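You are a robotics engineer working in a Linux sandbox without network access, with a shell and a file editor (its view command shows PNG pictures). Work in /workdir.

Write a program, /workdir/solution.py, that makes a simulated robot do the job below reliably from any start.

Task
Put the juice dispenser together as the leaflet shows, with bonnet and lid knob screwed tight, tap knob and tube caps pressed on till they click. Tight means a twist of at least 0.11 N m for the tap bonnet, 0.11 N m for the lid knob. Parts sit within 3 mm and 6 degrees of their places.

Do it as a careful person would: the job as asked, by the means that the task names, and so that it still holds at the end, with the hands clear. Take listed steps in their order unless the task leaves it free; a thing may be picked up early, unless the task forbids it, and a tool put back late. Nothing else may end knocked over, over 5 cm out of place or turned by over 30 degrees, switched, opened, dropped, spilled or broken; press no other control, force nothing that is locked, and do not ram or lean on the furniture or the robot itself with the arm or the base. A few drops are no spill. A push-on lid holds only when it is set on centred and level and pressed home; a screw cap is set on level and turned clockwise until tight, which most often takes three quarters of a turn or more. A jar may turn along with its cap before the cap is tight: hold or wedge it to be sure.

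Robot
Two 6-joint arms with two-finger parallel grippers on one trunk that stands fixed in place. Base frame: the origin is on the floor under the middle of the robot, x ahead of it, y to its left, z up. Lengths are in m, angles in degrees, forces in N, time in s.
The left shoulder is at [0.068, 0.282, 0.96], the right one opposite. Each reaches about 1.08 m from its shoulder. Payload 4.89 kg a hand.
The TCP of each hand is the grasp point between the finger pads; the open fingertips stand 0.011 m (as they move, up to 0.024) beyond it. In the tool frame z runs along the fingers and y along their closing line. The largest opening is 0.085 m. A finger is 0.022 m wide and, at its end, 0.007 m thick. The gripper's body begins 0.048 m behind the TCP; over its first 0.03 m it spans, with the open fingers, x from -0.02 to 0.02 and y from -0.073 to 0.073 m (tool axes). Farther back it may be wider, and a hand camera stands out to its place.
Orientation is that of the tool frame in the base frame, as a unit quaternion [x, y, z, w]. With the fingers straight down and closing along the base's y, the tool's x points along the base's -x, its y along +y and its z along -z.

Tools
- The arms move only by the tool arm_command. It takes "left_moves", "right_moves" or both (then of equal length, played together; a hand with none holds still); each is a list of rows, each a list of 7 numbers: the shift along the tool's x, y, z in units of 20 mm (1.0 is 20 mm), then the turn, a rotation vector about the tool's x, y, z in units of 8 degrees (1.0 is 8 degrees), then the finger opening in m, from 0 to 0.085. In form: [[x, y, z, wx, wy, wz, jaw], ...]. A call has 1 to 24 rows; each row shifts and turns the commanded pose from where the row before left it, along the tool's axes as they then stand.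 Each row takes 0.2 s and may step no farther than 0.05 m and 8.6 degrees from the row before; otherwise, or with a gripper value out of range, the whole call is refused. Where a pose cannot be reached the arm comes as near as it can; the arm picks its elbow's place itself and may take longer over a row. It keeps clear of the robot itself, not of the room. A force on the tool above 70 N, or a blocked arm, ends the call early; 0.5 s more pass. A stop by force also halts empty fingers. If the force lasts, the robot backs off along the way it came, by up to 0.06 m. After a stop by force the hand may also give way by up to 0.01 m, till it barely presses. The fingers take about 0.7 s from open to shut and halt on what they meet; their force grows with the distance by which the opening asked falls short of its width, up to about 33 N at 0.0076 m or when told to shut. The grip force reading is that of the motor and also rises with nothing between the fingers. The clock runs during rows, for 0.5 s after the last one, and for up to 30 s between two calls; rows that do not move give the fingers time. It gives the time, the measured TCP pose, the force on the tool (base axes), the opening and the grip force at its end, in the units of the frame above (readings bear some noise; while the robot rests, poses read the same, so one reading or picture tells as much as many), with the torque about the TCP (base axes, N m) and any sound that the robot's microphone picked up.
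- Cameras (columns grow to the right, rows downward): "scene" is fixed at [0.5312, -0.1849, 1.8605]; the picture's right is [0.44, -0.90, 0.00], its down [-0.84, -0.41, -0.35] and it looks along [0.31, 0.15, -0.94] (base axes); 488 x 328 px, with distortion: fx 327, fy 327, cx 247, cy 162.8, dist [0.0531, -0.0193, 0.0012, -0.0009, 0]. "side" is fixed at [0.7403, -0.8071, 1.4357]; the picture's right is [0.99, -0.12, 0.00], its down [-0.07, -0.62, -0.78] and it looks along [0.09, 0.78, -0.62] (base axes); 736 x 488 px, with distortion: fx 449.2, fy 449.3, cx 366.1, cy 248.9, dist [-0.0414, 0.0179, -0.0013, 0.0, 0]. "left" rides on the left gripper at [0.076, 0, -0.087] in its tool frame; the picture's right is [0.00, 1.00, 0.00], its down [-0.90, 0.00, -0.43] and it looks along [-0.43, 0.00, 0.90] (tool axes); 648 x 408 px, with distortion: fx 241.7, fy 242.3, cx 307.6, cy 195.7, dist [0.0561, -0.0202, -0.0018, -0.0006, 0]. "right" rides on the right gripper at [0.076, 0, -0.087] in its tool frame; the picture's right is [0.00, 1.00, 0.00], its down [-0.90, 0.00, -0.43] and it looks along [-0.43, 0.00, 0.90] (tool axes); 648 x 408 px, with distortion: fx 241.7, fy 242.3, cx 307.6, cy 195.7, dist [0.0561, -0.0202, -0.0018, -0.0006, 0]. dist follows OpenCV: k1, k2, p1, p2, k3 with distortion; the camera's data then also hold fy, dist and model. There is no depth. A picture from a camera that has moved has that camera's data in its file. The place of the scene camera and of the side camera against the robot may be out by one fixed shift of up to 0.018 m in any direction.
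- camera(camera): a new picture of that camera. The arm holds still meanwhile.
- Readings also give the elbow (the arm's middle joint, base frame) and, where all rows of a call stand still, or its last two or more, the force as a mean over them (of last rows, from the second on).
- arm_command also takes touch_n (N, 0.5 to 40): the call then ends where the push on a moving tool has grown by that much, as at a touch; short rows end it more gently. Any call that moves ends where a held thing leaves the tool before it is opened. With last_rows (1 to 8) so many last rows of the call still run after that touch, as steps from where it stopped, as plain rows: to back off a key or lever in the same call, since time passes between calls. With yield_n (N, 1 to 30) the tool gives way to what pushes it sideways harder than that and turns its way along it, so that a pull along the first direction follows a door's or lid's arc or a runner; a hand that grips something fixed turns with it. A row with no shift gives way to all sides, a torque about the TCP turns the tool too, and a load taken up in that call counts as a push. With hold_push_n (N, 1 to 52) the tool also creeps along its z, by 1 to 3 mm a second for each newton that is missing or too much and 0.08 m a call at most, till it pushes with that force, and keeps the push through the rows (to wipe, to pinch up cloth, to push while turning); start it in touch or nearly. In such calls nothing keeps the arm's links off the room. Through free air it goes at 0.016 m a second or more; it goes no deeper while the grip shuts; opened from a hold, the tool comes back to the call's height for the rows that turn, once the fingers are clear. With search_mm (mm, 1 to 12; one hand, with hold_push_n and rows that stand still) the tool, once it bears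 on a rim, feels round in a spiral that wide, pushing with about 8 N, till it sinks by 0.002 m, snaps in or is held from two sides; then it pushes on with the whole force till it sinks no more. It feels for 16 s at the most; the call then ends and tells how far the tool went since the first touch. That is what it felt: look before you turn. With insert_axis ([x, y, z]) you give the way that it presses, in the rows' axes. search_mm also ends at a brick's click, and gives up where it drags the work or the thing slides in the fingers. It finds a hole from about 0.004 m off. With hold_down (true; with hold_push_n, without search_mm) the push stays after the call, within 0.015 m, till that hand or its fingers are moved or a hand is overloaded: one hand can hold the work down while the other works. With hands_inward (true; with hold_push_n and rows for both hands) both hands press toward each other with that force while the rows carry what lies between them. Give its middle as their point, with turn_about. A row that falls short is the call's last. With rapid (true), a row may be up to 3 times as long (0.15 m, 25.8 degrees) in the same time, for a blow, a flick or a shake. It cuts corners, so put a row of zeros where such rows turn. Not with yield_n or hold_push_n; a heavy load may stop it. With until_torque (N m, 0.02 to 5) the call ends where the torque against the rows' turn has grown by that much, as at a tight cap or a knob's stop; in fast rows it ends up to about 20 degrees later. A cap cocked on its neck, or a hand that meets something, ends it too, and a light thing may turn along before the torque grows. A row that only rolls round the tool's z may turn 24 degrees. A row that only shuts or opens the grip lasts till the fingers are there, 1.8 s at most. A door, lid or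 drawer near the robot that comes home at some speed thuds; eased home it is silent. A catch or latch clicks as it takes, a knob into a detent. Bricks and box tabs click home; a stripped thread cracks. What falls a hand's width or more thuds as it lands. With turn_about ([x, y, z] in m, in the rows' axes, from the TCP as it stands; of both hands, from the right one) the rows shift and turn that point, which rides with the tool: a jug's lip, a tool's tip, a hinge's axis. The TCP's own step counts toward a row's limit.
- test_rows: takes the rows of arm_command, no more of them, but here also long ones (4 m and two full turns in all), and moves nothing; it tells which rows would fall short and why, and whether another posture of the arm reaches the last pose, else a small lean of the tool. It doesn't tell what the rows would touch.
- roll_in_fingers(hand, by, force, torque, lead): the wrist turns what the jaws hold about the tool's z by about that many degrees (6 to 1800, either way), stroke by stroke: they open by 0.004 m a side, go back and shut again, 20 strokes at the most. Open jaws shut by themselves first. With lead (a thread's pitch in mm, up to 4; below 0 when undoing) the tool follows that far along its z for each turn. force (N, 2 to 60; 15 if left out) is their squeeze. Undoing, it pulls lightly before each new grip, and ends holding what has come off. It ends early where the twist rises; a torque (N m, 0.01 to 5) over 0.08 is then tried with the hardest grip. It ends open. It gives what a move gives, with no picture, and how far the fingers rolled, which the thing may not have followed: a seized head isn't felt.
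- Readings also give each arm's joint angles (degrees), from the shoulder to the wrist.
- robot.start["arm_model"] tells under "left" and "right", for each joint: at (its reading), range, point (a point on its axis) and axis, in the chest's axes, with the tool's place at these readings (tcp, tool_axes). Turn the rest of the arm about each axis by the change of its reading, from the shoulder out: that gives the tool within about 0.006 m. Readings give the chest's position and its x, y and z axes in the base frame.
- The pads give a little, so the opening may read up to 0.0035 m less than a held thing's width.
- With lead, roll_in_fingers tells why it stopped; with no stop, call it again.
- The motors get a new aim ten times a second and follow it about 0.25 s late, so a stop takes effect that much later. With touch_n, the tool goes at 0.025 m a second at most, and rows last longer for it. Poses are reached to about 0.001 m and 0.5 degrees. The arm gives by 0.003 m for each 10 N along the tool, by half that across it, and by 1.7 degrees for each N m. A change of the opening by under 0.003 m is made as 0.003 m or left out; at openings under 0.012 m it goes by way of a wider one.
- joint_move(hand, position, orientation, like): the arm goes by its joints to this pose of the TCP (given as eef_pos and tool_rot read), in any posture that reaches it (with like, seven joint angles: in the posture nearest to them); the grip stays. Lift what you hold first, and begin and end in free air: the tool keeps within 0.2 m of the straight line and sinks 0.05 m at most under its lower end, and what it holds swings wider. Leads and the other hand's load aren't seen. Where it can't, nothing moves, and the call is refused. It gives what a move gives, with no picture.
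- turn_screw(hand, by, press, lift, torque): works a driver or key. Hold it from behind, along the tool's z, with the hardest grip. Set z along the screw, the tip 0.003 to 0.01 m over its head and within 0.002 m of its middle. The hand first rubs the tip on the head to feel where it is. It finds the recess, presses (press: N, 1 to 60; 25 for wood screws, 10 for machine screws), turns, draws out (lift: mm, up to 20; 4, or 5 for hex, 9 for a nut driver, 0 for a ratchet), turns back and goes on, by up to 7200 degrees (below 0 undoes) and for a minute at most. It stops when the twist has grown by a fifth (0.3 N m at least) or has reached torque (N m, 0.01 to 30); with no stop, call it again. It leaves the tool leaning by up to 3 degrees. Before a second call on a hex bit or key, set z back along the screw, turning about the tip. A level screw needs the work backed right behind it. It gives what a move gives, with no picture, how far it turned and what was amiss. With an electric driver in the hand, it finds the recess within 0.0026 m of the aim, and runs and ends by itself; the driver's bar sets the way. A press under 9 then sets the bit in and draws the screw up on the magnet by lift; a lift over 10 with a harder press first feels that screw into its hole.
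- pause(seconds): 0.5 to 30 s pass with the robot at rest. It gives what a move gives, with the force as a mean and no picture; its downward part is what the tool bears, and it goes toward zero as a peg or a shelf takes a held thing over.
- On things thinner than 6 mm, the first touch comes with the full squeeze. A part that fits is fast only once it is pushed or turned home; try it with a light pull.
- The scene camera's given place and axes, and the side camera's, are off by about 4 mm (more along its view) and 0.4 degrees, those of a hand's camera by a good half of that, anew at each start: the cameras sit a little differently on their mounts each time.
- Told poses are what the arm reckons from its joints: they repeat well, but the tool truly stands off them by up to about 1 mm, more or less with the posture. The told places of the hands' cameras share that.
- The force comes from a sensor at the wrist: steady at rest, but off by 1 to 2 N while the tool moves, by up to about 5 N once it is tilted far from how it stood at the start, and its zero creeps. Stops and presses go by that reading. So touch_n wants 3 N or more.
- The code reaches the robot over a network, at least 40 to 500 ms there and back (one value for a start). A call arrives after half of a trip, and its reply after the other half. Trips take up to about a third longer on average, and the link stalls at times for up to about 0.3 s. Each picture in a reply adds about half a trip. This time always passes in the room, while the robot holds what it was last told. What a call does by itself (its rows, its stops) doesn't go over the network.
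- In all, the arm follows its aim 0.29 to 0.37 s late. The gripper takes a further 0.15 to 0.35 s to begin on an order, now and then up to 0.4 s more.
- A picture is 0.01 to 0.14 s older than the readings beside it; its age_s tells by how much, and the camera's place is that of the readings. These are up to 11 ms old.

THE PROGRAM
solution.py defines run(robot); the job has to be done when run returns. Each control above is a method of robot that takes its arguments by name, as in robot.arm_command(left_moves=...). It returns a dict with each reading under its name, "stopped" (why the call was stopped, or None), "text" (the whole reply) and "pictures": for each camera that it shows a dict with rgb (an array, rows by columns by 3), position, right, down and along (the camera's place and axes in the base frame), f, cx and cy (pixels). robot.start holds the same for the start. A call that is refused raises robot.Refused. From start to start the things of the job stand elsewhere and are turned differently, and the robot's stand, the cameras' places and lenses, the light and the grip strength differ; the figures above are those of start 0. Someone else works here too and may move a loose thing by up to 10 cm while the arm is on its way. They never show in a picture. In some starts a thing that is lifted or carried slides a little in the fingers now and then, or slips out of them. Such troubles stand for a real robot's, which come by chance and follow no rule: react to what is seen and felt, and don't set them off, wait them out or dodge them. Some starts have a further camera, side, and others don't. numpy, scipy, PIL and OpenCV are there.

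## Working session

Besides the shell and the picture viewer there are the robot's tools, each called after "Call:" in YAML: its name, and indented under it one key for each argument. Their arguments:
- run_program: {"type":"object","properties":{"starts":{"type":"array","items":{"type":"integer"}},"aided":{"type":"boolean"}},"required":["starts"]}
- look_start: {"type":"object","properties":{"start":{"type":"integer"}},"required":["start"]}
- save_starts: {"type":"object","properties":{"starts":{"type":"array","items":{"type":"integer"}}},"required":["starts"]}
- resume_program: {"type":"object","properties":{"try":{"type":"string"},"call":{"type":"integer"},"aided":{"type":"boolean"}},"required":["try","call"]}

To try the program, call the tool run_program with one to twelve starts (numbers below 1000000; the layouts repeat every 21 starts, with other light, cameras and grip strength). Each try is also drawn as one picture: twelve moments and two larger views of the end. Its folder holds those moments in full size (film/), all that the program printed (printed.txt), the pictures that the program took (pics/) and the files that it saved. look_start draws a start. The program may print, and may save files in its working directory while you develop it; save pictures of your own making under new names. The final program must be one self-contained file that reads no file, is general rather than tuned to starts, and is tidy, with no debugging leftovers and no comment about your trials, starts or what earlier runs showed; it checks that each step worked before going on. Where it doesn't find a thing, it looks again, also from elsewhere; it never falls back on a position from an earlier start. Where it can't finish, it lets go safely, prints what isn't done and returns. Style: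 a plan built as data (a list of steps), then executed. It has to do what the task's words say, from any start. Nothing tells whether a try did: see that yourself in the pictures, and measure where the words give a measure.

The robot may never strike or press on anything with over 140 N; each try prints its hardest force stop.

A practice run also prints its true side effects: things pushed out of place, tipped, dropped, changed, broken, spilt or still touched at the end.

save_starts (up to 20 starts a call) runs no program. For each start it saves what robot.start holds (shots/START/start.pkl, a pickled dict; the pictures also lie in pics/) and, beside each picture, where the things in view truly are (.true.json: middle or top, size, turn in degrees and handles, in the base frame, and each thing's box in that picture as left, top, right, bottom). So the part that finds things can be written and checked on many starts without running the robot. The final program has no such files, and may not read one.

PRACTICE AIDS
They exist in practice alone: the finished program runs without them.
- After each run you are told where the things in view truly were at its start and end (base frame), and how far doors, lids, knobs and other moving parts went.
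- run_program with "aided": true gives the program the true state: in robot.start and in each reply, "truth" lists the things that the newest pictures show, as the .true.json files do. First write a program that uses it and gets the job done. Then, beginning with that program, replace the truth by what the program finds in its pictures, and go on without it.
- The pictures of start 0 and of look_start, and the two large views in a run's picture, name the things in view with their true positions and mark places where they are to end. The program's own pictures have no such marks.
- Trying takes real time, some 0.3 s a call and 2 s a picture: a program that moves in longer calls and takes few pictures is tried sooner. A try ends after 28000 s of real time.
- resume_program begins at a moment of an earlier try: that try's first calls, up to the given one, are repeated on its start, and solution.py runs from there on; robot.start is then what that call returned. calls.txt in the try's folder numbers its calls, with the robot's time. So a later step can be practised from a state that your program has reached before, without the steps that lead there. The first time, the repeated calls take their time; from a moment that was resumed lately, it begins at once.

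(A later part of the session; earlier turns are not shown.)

```bash
cd /workdir && cat src/h_job.py
```

```text
# ---------------------------------------------------------------- the job

# Offsets at which a part is tried if it does not enter.
PECKS = np.array([(k > 0) * 0.36 * MM * np.sqrt(k + 3) * heading(137.5 * k) for k in range(36)])
SNUG, TIGHT = 0.15, 0.28
HARDEST_PRESS = 50.0
ATTEMPTS = 8


class Job:
    def __init__(self, robot):
        self.robot = robot
        self.room = Room(None)
        self.arms = [Arm(robot, name, self.room) for name in ("left", "right")]
        self.arms[0].other, self.arms[1].other = self.arms[::-1]
        self.planner = Planner(self.room, self.arms)
        self.eyes = Eyes(robot, self.room, self.arms, self.planner)
        self.todo = list(PLAN)

    # ---- handling

    def take(self, arm, name, grasp):
        """Looks at a part from just above and grips it. Tells how it lies in the hand."""
        things, width = self.room.things, grasp.grip.width
        above = standoff(name, things[name])
        arm.set_jaw(grasp.grip.opening)
        arm.travel((things[name] @ grasp.pose).raised(above))
        for _ in range(3):
            if self.eyes.locate(arm.look(), name) < 0.003:
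                break
            arm.line((things[name] @ grasp.pose).raised(above))
        else:
            raise Trouble(f"the {name} does not stay in one place")
        tool = things[name] @ grasp.pose
        arm.line(tool.raised(above - 0.015))
        if arm.feel(tool, 5) and arm.pose.p[2] - tool.p[2] > 0.003:
            raise Trouble(f"the fingers met something at the {name}")
        in_hand = arm.pose.inv() @ things[name]
        arm.set_jaw(0.0)
        if not max(width - 4, 1) < arm.width / MM < width + 3:
            arm.set_jaw(grasp.grip.opening)
            raise Trouble(f"the fingers did not get hold of the {name}")
        return in_hand.shifted((0, -(in_hand @ grasp.pose.p)[1], 0))

    def pick(self, name, carry):
        """Takes and lifts a part, and makes sure that it sits well in the fingers."""
        arm = carry.arm
        arm.in_hand = self.take(arm, name, carry.take) @ carry.take.pose @ carry.put.pose.inv()
        arm.load, arm.source = name, arm.pose @ arm.in_hand
        arm.clicked = arm.other.clicked = False
        grasped = arm.aim
        try:
            if arm.feel(grasped.raised(0.025), 10):
                raise Trouble(f"the {name} does not come free")
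            slide, tilt = self.eyes.spot_load(arm, arm.look())
            if slide > 0.004 or tilt > 5:
                raise Trouble(f"the {name} slid in the fingers")
        except Trouble:
            if arm.load:
                arm.feel(grasped, 4, 0.003)
                self.let_go(arm, name)
                self.room.things[name] = arm.source
            raise
        self.eyes.watch()

    def let_go(self, arm, name):
        arm.load = None
        arm.set_jaw(min(max(arm.width + 0.016, 0.022), OPEN))
        arm.rise(standoff(name, self.room.things[name]))

    def put_down(self, arm, goal):
        """Sets the load on the table."""
        name, tool = arm.load, goal @ arm.in_hand.inv()
        arm.travel(tool.raised(0.03))
        if not arm.feel(tool.raised(0.003), 4):
            arm.feel(tool.raised(-0.006), 3, 0.0015)
        self.let_go(arm, name)
        self.room.things[name] = goal

    def set_aside(self, name, stand_poses=()):
        """Stands a part upright at a free place, by way of its side if it lies on its head."""
        for _ in range(4):
            tumbled = self.room.things[name].tilt > TUMBLED
            carry = self.planner.carry_aside(name, stand_poses)
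            self.pick(name, carry)
            self.put_down(carry.arm, carry.goal)
            if tumbled:
                find = self.eyes.inspect(name, carry.goal)
                if find.merit < FOUND:
                    raise Trouble(f"the {name} did not stay where it was put")
                self.room.things[name] = find.pose
            if self.room.things[name].tilt < TUMBLED:
                return
        raise Trouble(f"the {name} does not stand upright")

    def insert(self, arm, offsets):
        """Lowers the load into its seat, gently trying these offsets while it meets the rim. Tells whether it is in."""
        seat = SEATS[arm.load]
        tool = self.planner.seat(arm.load) @ arm.in_hand.inv()
        if arm.ball_gaps([tool], arm.width, (arm.load,)).min() < -0.002:
            raise Trouble(f"the {arm.load} sits too crooked in the fingers")
        arm.line(tool.raised(arm.aim.p[2] - tool.p[2]))
        if arm.feel(tool.raised((seat.entry + 4) * MM), 5):
            raise Trouble(f"the {arm.load} met something above its seat")
        for offset in offsets:
            aim = tool.shifted(offset)
            arm.line(aim.raised((seat.entry + 2) * MM))
            idle = arm.force[2]
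            if not arm.feel(aim.raised((seat.entry - 3) * MM), 3, 0.001) and arm.force[2] - idle < 1.5:
                arm.feel(aim.raised((seat.loose - 2.5) * MM), 3, 0.002)
                if (arm.pose.p - tool.p)[2] < min(seat.loose + 5, (seat.entry + seat.loose) / 2) * MM:
                    return True
            arm.line(aim.raised((seat.entry + 2) * MM))
        arm.line(tool.raised(seat.hover * MM))
        return False

    # ---- the steps

    def position(self, step):
        """Slides the stand, if need be, to where both arms can work on it."""
        for _ in range(4):
            way, movers = self.planner.site(self.todo)
            for name in movers:
                self.set_aside(name, way)
            if len(way) == 1:
                return
            carry = self.planner.slide(way[0], way[-1])
            arm = carry.arm
            self.take(arm, step.part, carry.take)
            arm.line(arm.aim.raised(0.003))
            blocked = arm.feel(arm.aim.shifted((way[-1].p - self.room.things[step.part].p) * (1, 1, 0)), 25)
            arm.line(arm.aim.raised(-0.002))
            self.let_go(arm, step.part)
            self.room.move(step.part, way[-1].shifted((arm.pose.p - way[-1] @ carry.take.pose.p) * (1, 1, 0)))
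            if blocked:
                raise Trouble("the stand does not slide")
            self.eyes.spot(arm.look(), step.part, 2 * np.array(LOOSE))
            self.eyes.stand_back()
        raise Trouble("the stand does not come to its place")

    def place(self, step):
        name, seat = step.part, SEATS[step.part]
        if self.eyes.seated(name):
            return
        if self.room.things[name].tilt > TUMBLED:
            self.set_aside(name)
        for _ in range(4):
            carry = self.planner.next_carry(name)
            if norm(carry.goal.p - self.planner.seat(name).p) < 0.001:
                break
            self.pick(name, carry)
            self.put_down(carry.arm, carry.goal)
        else:
            raise Trouble(f"the {name} cannot be brought to its seat")
        arm, hover = carry.arm, (carry.goal @ carry.put.pose).raised(seat.hover * MM)
        if seat.blind:
            arm.set_jaw(carry.put.grip.opening)
            arm.travel(hover)
            self.eyes.locate(arm.look(), seat.host)
        self.pick(name, carry)
        arm.travel(hover)
        for offsets in np.split(PECKS, 3):
            view = arm.look()
            self.eyes.spot_load(arm, view)
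            if not seat.blind:
                self.eyes.locate(view, seat.host)
            if self.insert(arm, offsets):
                break
        else:
            raise Trouble(f"the {name} does not enter its seat")
        self.let_go(arm, name)
        self.eyes.check_seat(arm, name)

    def screw(self, step):
        name, grip = step.part, GRIPS[step.part][0]
        stroke = self.planner.stroke(name)
        if not stroke:
            raise Trouble(f"no hand can turn the {name}")
        arm, start, angle = stroke
        arm.set_jaw(grip.opening)
        arm.travel(start.turned(-angle / 2).raised(0.05))
        start = start.shifted((self.eyes.check_seat(arm, name) - start.p) * (1, 1, 0))
        arm.line(start.raised(0.04))
        if arm.feel(start, 5):
            raise Trouble(f"the fingers met something at the {name}")
        snug = tight = False
        for _ in range(int(2000 / angle)):
            arm.line(start)
            idle = arm.torque[2]
            arm.set_jaw(0.0)
            if abs(arm.width / MM - grip.width) > 4:
                raise Trouble(f"the fingers did not get hold of the {name}")
            if snug:
                for _ in range(int(min(angle, 36) / 2)):
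                    arm.send([(0, 0, 0, 0, 0, 2 / 8), STILL], hold_push_n=step.push)
                    tight = arm.torque[2] - idle > TIGHT
                    if tight:
                        break
                snug = False
            else:
                count = int(np.ceil(angle / 8))
                rows = [STILL] * 3 + [(0, 0, 0, 0, 0, angle / count / 8)] * count
                snug = bool(arm.send(rows, hold_push_n=step.push, until_torque=SNUG))
            arm.send([(0, 0, -0.015 * step.push, 0, 0, 0)])
            arm.set_jaw(grip.opening)
            if tight:
                break
        arm.rise(0.045)
        if not tight:
            raise Trouble(f"the {name} does not get tight")
        self.room.move(name, self.planner.seat(name))
        self.eyes.check_seat(arm, name, screwed=True)

    def press(self, step):
        name = step.part
        if any(arm.clicked for arm in self.arms):
            return
        way = self.planner.pressing(step)
        if not way:
            raise Trouble(f"no hand can press the {name}")
        arm, tool, grasp = way
        if step.steady:
            self.take(arm.other, step.steady, grasp)
            arm.other.send([STILL] * 10, hold_push_n=20, hold_down=True, insert_axis=(-UP @ arm.other.aim.R).tolist())
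            arm.other.station = arm.other.pose
        arm.set_jaw(0.0)
        arm.travel(tool.raised(0.035))
        tool = tool.shifted((self.eyes.check_seat(arm, name) - tool.p) * (1, 1, 0))
        arm.line(tool.raised(0.01))
        idle = arm.force[2]
        if not arm.feel(tool.raised(-0.008), 4):
            raise Trouble(f"the fingertips did not meet the {name}")
        for _ in range(16):
            if arm.clicked or arm.force[2] - idle > HARDEST_PRESS:
                break
            arm.send([(0, 0, 0.1, 0, 0, 0)])
        arm.send([(0, 0, -1, 0, 0, 0)])
        arm.line(tool.raised(0.035))
        if not arm.clicked:
            raise Trouble(f"the {name} did not click")
        self.eyes.check_seat(arm, name)
        if step.steady:
            self.clear_hands()

    def straighten(self, step):
        """Turns the tank back to the middle of the play that it has in the stand's notch."""
        name = step.part
        for allowed in (0.8, 0.8, 1.2, 2.0):
            seat = self.planner.seat(name)
            holds = {key: (cost - 100 * (grasp.pose @ CAMERA)[0], grasp)
                     for key, (cost, grasp) in self.planner.holds(name, seat).items()}
            carry = self.planner.carry(holds, holds, seat)
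            if not carry:
                raise Trouble(f"no hand can get at the {name}")
            arm = carry.arm
            arm.set_jaw(carry.take.grip.opening)
            arm.travel((seat @ carry.take.pose).raised(standoff(name, seat)))
            self.eyes.locate(arm.look(), name)
            turn = wrap(self.planner.seat(name).yaw - self.room.things[name].yaw)
            if abs(turn) < allowed:
                return
            self.take(arm, name, carry.take)
            arm.line(arm.aim.turned(turn, self.room.things[name].p), 0.001)
            self.let_go(arm, name)
            self.room.move(name, self.room.things[name].turned(turn))
        raise Trouble(f"the {name} does not come straight")

    # ---- seeing it through

    def unload(self, arm):
        """Sets the load back where it was taken from or, if that was tried, at a free place."""
        name, source, arm.source = arm.load, arm.source, None
        places = [source] if source and heights(name, source)[0] < TABLE_Z + 0.003 else []
        ways = [rest.turned(yaw) for rest in rests(name) for yaw in range(0, 360, 360 if turnable(name, rest) else 45)]
        for place in chain(places, chain.from_iterable(self.planner.free_places(name, ways))):
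            tool = place @ arm.in_hand.inv()
            if (tool.R[2, 2] < -0.45 and arm.reaches([tool], 0)[0] and
                    arm.ball_gaps([tool], arm.width + 0.016, (name,)).min() > -0.001 and arm.route(tool.raised(0.03))):
                return self.put_down(arm, place)
        raise Trouble(f"there is no free place for the {name}")

    def clear_hands(self):
        """Sets down what is held and takes both hands away from the work."""
        for arm in sorted(self.arms, key=lambda arm: (not arm.load, arm.station is not arm.home)):
            if arm.station is not arm.home:
                arm.station = arm.home
                arm.send([(*(0.3 * UP @ arm.aim.R), 0, 0, 0)])
            if arm.load:
                self.unload(arm)
            elif arm.jaw == 0 and arm.width > 0.001:
                arm.set_jaw(min(max(arm.width + 0.016, 0.022), OPEN))
                arm.rise(0.04)
            arm.park()

    def do(self, step, attempt):
        """One attempt at a step. After any trouble it begins with a fresh look at everything."""
        self.planner.whim = 4.0 * max(attempt - 1, 0)
        if not self.room.known:
            if self.room.table:
                self.clear_hands()
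            self.eyes.survey(step.part if attempt > 1 else None)
            if step is not PLAN[0] and "tank" not in self.room.hosts and not self.eyes.seated("tank"):
                self.position(PLAN[0])
        if step.action in ("screw", "press") and step.part not in self.room.hosts:
            self.place(step)
        getattr(self, step.action)(step)

    def persist(self, what, attempts, action):
        """Repeats an action till it works. Tells whether it did."""
        for attempt in range(attempts):
            try:
                action(attempt)
                return True
            except (Trouble, self.robot.Refused) as trouble:
                print(f"Trying to {what}: {trouble}")
                self.room.known = False
        return False

    def work(self):
        while self.todo and self.persist(self.todo[0], ATTEMPTS, lambda attempt: self.do(self.todo[0], attempt)):
            self.todo.pop(0)
        if not self.persist("take the hands away", 3, lambda attempt: self.clear_hands()):
            for arm in self.arms:
                if arm.load:
                    arm.load = None
                    arm.feel(arm.aim.raised(TABLE_Z - arm.aim.p[2]), 4)
                    arm.set_jaw(min(arm.width + 0.02, OPEN))
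                    arm.feel(arm.aim.raised(0.1), 8)


def run(robot):
    job = Job(robot)
    job.work()
    print("Not done: " + ", ".join(map(str, job.todo)) if job.todo else "The dispenser is put together.")
```

```bash
cd /workdir && cat src/a_core.py src/b_shapes.py
```

```text
"""Assembles the juice dispenser as its leaflet shows.

Lengths are in metres and angles in degrees; the shapes of the parts alone are given in millimetres.
"""
import re
from contextlib import contextmanager
from copy import copy
from dataclasses import dataclass, replace
from functools import cache, cached_property
from itertools import chain, compress, islice, product

import cv2
import numpy as np
from scipy.ndimage import maximum_filter1d
from scipy.spatial.transform import Rotation

MM = 0.001
UP = np.array([0.0, 0.0, 1.0])
TABLE_Z = 0.74
TABLE_HALF = np.array([0.35, 0.665])


class Trouble(Exception):
    """A step did not go as it should."""


# ---------------------------------------------------------------- poses

def rot(vector):
    """Rotation matrix of a rotation vector in degrees."""
    return Rotation.from_rotvec(np.array(vector, float), degrees=True).as_matrix()


def rotvec(matrix):
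    return Rotation.from_matrix(matrix).as_rotvec(degrees=True)


def wrap(angle, period=360.0):
    return (angle + period / 2) % period - period / 2


def bearing(vector):
    return float(np.degrees(np.arctan2(vector[1], vector[0])))


def heading(angle):
    return np.array([np.cos(np.radians(angle)), np.sin(np.radians(angle)), 0.0])


def norm(vector, axis=-1):
    return np.linalg.norm(vector, axis=axis)


class Pose:
    """A rigid transform; `@` chains it with another or applies it to points."""

    def __init__(self, p=(0.0, 0.0, 0.0), R=None):
        self.p = np.array(p, float)
        self.R = np.eye(3) if R is None else R

    def __matmul__(self, other):
        if isinstance(other, Pose):
            return Pose(self @ other.p, self.R @ other.R)
        return np.asarray(other, float) @ self.R.T + self.p

    def inv(self):
        return Pose(-self.p @ self.R, self.R.T)

    def shifted(self, shift):
        return Pose(self.p + shift, self.R)

    def raised(self, height):
        return self.shifted(height * UP)

    def turned(self, angle, centre=None):
        """Turned about the vertical through `centre`."""
        centre = self.p if centre is None else centre
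        turn = rot(angle * UP)
        return Pose(centre + turn @ (self.p - centre), turn @ self.R)

    @property
    def yaw(self):
        return bearing((self.R[0, 0] + self.R[1, 1], self.R[1, 0] - self.R[0, 1]))

    @property
    def tilt(self):
        return float(np.degrees(np.arccos(np.clip(self.R[2, 2], -1, 1))))


def upright(x, y, z, yaw=0.0):
    return Pose((x, y, z), rot(yaw * UP))


DOWN = np.diag([-1.0, 1.0, -1.0])


def tool_rot(yaw, lean=0.0):
    """Fingers down, the camera looking toward `yaw`, the fingers leaning that way by `lean`."""
    return rot(yaw * UP) @ rot((0, -lean, 0)) @ DOWN


def tool_yaw(pose):
    return Pose(R=pose.R @ DOWN).yaw


def between(a, b, step, turn, long_way=False):
    """Poses from a (left out) to b. The turn about the vertical is kept apart, so a load stays level."""
    yaw_a, yaw_b = tool_yaw(a), tool_yaw(b)
    spin = wrap(yaw_b - yaw_a)
    if long_way:
        spin -= 360 * np.sign(spin)
    lean_a, lean_b = rot(-yaw_a * UP) @ a.R, rot(-yaw_b * UP) @ b.R
    swing = rotvec(lean_b @ lean_a.T)
    count = int(max(1, np.ceil(norm(b.p - a.p) / step), np.ceil(np.hypot(spin, norm(swing)) / turn)))
    t = np.arange(1, count + 1)[:, None] / count
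    turns = rot((yaw_a + t * spin) * UP) @ rot(t * swing) @ lean_a
    return [Pose(p, R) for p, R in zip(a.p + t * (b.p - a.p), turns)]


# ---------------------------------------------------------------- the arms' build

UPPER_ARM, FOREARM, WRIST_LINK, WRIST_OFFSET, TOOL_LENGTH = 0.425, 0.392, 0.1, 0.134, 0.242
OPEN = 0.085
CAMERA = (0.076, 0.0, -0.087)
STILL = (0, 0, 0, 0, 0, 0)


def arm_base(side):
    return np.array([0.06, 0.42 * side, 0.96])


def posture(side, poses):
    """Inverse kinematics with the elbow up.

    Gives for each pose the reach to spare, the last two joint angles and balls (x, y, z, radius) round the links.
    """
    p, R = np.array([q.p for q in poses]), np.array([q.R for q in poses])
    base, z = arm_base(side), R[:, :, 2]
    wrist = p - TOOL_LENGTH * z - base
    radius = np.maximum(norm(wrist[:, :2]), 0.2)
    phi = np.arctan2(wrist[:, 1], wrist[:, 0]) + side * np.arcsin(WRIST_OFFSET / radius)
    out = np.c_[np.cos(phi), np.sin(phi), 0 * phi]
    across = np.cross(UP, out)
    link = np.cross(z, across)
    bend = np.degrees(np.arctan2(norm(link), -side * (z * across).sum(1)))
    link /= np.maximum(norm(link), 1e-6)[:, None]
    roll = np.degrees(np.arctan2((np.cross(link, R[:, :, 0]) * z).sum(1), -(link * R[:, :, 0]).sum(1)))
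    inner = wrist - WRIST_LINK * link
    ahead, above = (inner * out).sum(1), inner[:, 2]
    span = np.hypot(ahead, above)
    cosine = (UPPER_ARM ** 2 + span ** 2 - FOREARM ** 2) / (2 * UPPER_ARM * span)
    lift = np.arctan2(above, ahead) + np.arccos(np.clip(cosine, -1, 1))
    elbow = UPPER_ARM * (np.cos(lift)[:, None] * out + np.sin(lift)[:, None] * UP)
    fore = inner + side * 0.127 * across
    links = [(wrist, 0.055), ((wrist + inner) / 2, 0.048), (inner, 0.055), (inner - 0.02 * link, 0.055),
             ((inner + fore) / 2, 0.048), (fore + side * 0.01 * across, 0.058), (elbow, 0.075),
             (elbow - side * 0.13 * across, 0.075)]
    links += [(fore + t * (elbow - fore), 0.047) for t in np.linspace(0.15, 0.85, 6)]
    balls = np.stack([np.c_[base + at, np.full(len(p), r)] for at, r in links], 1)
    return UPPER_ARM + FOREARM - span, bend, roll, balls


def tip_reach(opening):
    """How far the fingertips stand beyond the TCP."""
    return np.sqrt(0.0575 ** 2 - (opening / 2 - 0.0057) ** 2) - 0.033


def hand_balls(opening):
    """Balls (x, y, z, radius) round the hand and its camera, in the tool frame."""
    w, tip = opening / 2 / MM, tip_reach(opening) / MM
    quarter = [(7.5, w + 3.5, tip - 4, 4), (7.5, w + 3.5, tip - 15, 4), (7.5, w + 3.5, tip - 28, 4),
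               (2, w + 9, tip - 18, 6), (2, w + 10, tip - 33, 8), (8, w + 25.5, tip - 51, 7.5),
               (12, w + 7.5, tip - 44.5, 8), (8, (w + 85) / 2, (tip - 120) / 2, 8),
               (7, 60, -70, 9), (7, 60, -85, 9), (6, 40, -80, 14), (10, 18, -88, 20)]
    balls = [(a * x, b * y, z, r) for x, y, z, r in quarter for a in (-1, 1) for b in (-1, 1)]
    balls += [(0, 0, -118, 41), (0, 0, -150, 43), (0, 0, -190, 45), (81, 0, -98, 32), (52, 0, -120, 22)]
    return np.array(balls, float) * MM


# ---------------------------------------------------------------- the parts' shapes

@dataclass
class Solid:
    """An upright cylinder, cone or box in a part's frame (mm): hollow if it has a wall, open below if a mouth."""
    z0: float
    z1: float
    r: float = 0.0
    half: tuple = (0.0, 0.0)
    at: tuple = (0.0, 0.0)
    wall: float = 0.0
    taper: float = 0.0
    mouth: float = 0.0
    edges: str = "top foot side"
    opaque: bool = True

    def radius(self, z):
        return self.r - self.taper * np.clip((self.z1 - z) / (self.z1 - self.z0), 0, 1)

    def distance(self, points):
        """Signed distance of points in the part's frame (m)."""
        q = np.abs(points[..., :2] / MM - self.at) - self.half
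        flat = norm(np.maximum(q, 0)) + np.minimum(q.max(-1), 0) - self.radius(points[..., 2] / MM)
        if self.wall:
            flat = np.maximum(flat, -flat - self.wall)
        high = np.abs(points[..., 2] / MM - (self.z0 + self.z1) / 2) - (self.z1 - self.z0) / 2
        return (np.hypot(np.maximum(flat, 0), np.maximum(high, 0)) + np.minimum(np.maximum(flat, high), 0)) * MM

    def rim(self, z, inset=0.0):
        """Points with tangents along a level outline."""
        if self.r:
            count = int(np.clip(self.r * 0.8 + 16, 12, 72)) // 4 * 4
            a = (np.arange(count) + 0.5) * 2 * np.pi / count
            out = np.c_[np.cos(a), np.sin(a)]
            flat, tangent = (self.radius(z) - inset) * out, out[:, ::-1] * (-1, 1)
        else:
            corners = np.array([(1, 1), (-1, 1), (-1, -1), (1, -1)]) * np.subtract(self.half, inset)
            sides = [(a, b, int(np.clip(length / 3, 0, 20))) for a, b, length in
                     zip(corners, np.roll(corners, -1, 0), 2 * self.half)]
            flat = np.vstack([np.linspace(a, b, n + 2)[1:-1] for a, b, n in sides])
            tangent = np.vstack([np.tile((b - a) / norm(b - a), (n, 1)) for a, b, n in sides])
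        return np.c_[flat + self.at, np.full(len(flat), z), tangent, np.zeros(len(flat))]

    def flanks(self, eye):
        """Points with tangents along the upright outlines that an eye (mm) sees."""
        heights = np.linspace(self.z0, self.z1, 2 + int(np.clip((self.z1 - self.z0) / 4, 2, 10)))[1:-1]
        if not self.r:
            feet = np.array(list(product((-1, 1), repeat=2))) * self.half + self.at
            return np.array([[*foot, z, *UP] for foot in feet for z in heights])
        slope, to_eye = self.taper / (self.z1 - self.z0), eye[:2] - self.at
        cosine = (self.r + slope * (eye[2] - self.z1)) / max(norm(to_eye), 1e-6)
        ways = [heading(bearing(to_eye) + sign * np.degrees(np.arccos(np.clip(cosine, -1, 1)))) for sign in (-1, 1)]
        points = [[*(self.at + self.radius(z) * way[:2]), z, *(UP + slope * way)] for way in ways for z in heights]
        return np.array(points)[:len(points) if abs(cosine) < 1 else 0]

    def brow(self, eye):
        """What an eye (mm) sees of a rounded top rim: the stretch that faces away from it."""
        rim = self.rim(self.z1)
        return rim[((rim[:, :2] - self.at) * (rim[:, :2] - eye[:2])).sum(1) > 0]

    def outline(self, eye):
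        makers = {"top": lambda: self.rim(self.z1), "brow": lambda: self.brow(eye / MM), "foot": lambda: self.rim(self.z0),
                  "bore": lambda: self.rim(self.z1, self.wall), "side": lambda: self.flanks(eye / MM)}
        mouth = self.rim(self.z0, self.r - self.mouth) if self.mouth else np.zeros((0, 6))
        return np.vstack([mouth] + [makers[edge]() for edge in self.edges.split()])


# Each frame lies in the middle of the part's foot (stand and tank: on the tank's axis), x toward the front.
SHAPES = {
    "stand": [Solid(0.5, 11.5, half=(127.5, 84.3), at=(43.4, 0), edges="top foot"),
              Solid(11.5, 16.6, half=(31.4, 53.5), at=(130, 0), wall=2.5, edges="top bore"),
              Solid(11.5, 105, 57.8, edges="side"), Solid(105, 112, 81, edges=""),
              Solid(112, 126, 81, wall=5.4, edges="top bore")],
    "pan": [Solid(0, 19.8, half=(27.9, 49.9), wall=2.8, edges="top bore foot side"),
            Solid(0, 4, half=(27, 49), edges="")],
    "grate": [Solid(12, 15.7, half=(24.3, 46), edges="top foot"),
              Solid(15.7, 30.8, half=(10.8, 1.2), at=(0, 44.7), edges="top side"),
              Solid(15.7, 30.8, half=(10.8, 1.2), at=(0, -44.7), edges="top side"),
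              Solid(0, 12, half=(24, 1.2), at=(0, 44.7), edges="foot"),
              Solid(0, 12, half=(24, 1.2), at=(0, -44.7), edges="foot")],
    "tank": [Solid(0.8, 134.8, 74.9, wall=3.7, edges="top bore foot", opaque=False),
             Solid(4, 25.7, 23.6, at=(0, -34), wall=3.3, edges="top bore"),
             Solid(4, 25.7, 19.6, at=(0, 36), wall=3.3, edges="top bore"),
             Solid(11.7, 45.7, 14.9, at=(125, 0), wall=4.5, edges="top bore foot side"),
             Solid(15, 30, half=(18, 7), at=(93, 0), edges="")],
    "plunger": [Solid(0.5, 24, 10), Solid(24, 57.3, 2.9, edges="top side")],
    "bonnet": [Solid(0, 15.9, 20, wall=16.6, mouth=15.2, edges="top bore foot side")],
    "tap knob": [Solid(0, 10.5, 8.7, mouth=3.3, edges="foot side"), Solid(10.5, 16, 12.5, taper=3.8, edges="side"),
                 Solid(16, 23.8, 12.4, edges="brow side"), Solid(23.8, 25.7, 11.1, edges="top", opaque=False)],
    "ice tube": [Solid(0, 112, 19.9, wall=3.2, edges="top bore foot side")],
    "infuser": [Solid(0, 112, 15.9, wall=3.2, edges="top bore foot side")],
    "ice cap": [Solid(0, 14.4, 23.3, mouth=20.3)],
    "infuser cap": [Solid(0, 14.4, 19.3, mouth=16.3)],
    "lid": [Solid(8, 11.5, 76.6, edges="top"), Solid(0, 8, 70, edges=""), Solid(12, 25.7, 13.9),
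            Solid(25.7, 37.8, 2.7, edges="top side")],
    "lid knob": [Solid(0, 16.6, 11, mouth=3.3, edges="foot side"), Solid(16.6, 26.8, 16.8)],
    "leaflet": [Solid(-3, 0, half=(150, 212), at=(150, 0), edges="top")],
}
# The other ways in which a part can lie on the table, as turns from upright.
ON_SIDE, ON_END, ON_HEAD = (0, 90, 0), (90, 0, 0), (0, 180, 0)
TUMBLES = {"pan": [ON_SIDE, ON_END, ON_HEAD], "plunger": [ON_SIDE], "lid": [], "stand": [], "tank": [],
           "tap knob": [(0, 78, 0), (0, 98, 0), ON_HEAD], "lid knob": [(0, 72, 0), (0, 96, 0), ON_HEAD]}


def is_round(name):
    return all(solid.r and solid.at == (0, 0) for solid in SHAPES[name])


def turnable(name, pose):
    """Whether turning the part about the vertical makes any difference."""
    return not is_round(name) or 20 < pose.tilt < 160


@cache
def hull(name):
    """Points along all rims of a part."""
    rims = [solid.rim(z)[:, :3] for solid in SHAPES[name] for z in (solid.z0, solid.z1)]
    corners = [(*solid.at + np.multiply(solid.half, signs), z) for solid in SHAPES[name]
               for signs in product((-1, 1), repeat=2) for z in (solid.z0, solid.z1)]
    return np.unique(np.vstack([rim[::1 + len(rim) // 20] for rim in rims] + corners), axis=0) * MM


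def middle(name):
    """The point halfway up a part's axis."""
    return hull(name)[:, 2].max() / 2 * UP


def heights(name, pose):
    """Of the part's lowest and highest point."""
    z = (pose @ hull(name))[:, 2]
    return z.min(), z.max()


def grounded(name, pose):
    return pose.raised(TABLE_Z - heights(name, pose)[0])


def resting(name, R):
    """The pose of a part, turned by R, that lies on the level of the origin with its middle above it."""
    pose = Pose(-R @ middle(name), R)
    return pose.raised(-heights(name, pose)[0]) if pose.tilt > 0.1 else Pose(R=R)


def rests(name):
    return [resting(name, rot(turn)) for turn in [(0, 0, 0), *TUMBLES.get(name, [ON_SIDE, ON_HEAD])]]


def distance_to(name, pose, points):
    local = pose.inv() @ points
    return np.min([solid.distance(local) for solid in SHAPES[name]], 0)


@cache
def extent(name):
    """How far the part reaches from its frame's origin."""
    return max(np.hypot(norm(np.abs(solid.at) + solid.half) + solid.r, solid.z1) for solid in SHAPES[name]) * MM


@cache
def own_balls(name):
    """Balls round a part, in its own frame."""
    balls = [[*point / MM, 0] for point in hull(name)]
    for solid in SHAPES[name]:
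        size = np.array([solid.half[0] + solid.r, solid.half[1] + solid.r, (solid.z1 - solid.z0) / 2])
        radius = np.clip(size.min(), 4, 12)
        inner = np.maximum(size - radius, 0)
        for z in np.linspace(-inner[2], inner[2], 1 + int(np.ceil(inner[2] / 12))):
            count = 1 + int(np.ceil(inner[:2].max() / 4))
            for a in np.linspace(0, 360, count, endpoint=False) if solid.r else ():
                balls.append([*(solid.at + inner[0] * heading(a)[:2]), z + solid.z0 + size[2], radius])
            for i, j in product((-1, 0, 1), repeat=2) if not solid.r else ():
                balls.append([*(solid.at + inner[:2] * (i, j)), z + solid.z0 + size[2], radius])
    return np.unique(np.array(balls), axis=0) * MM


def balls_round(name, pose):
    return np.c_[pose @ own_balls(name)[:, :3], own_balls(name)[:, 3]]


def gap_between(name, pose, other, other_pose):
    balls = balls_round(name, pose)
    return (distance_to(other, other_pose, balls[:, :3]) - balls[:, 3]).min()
```

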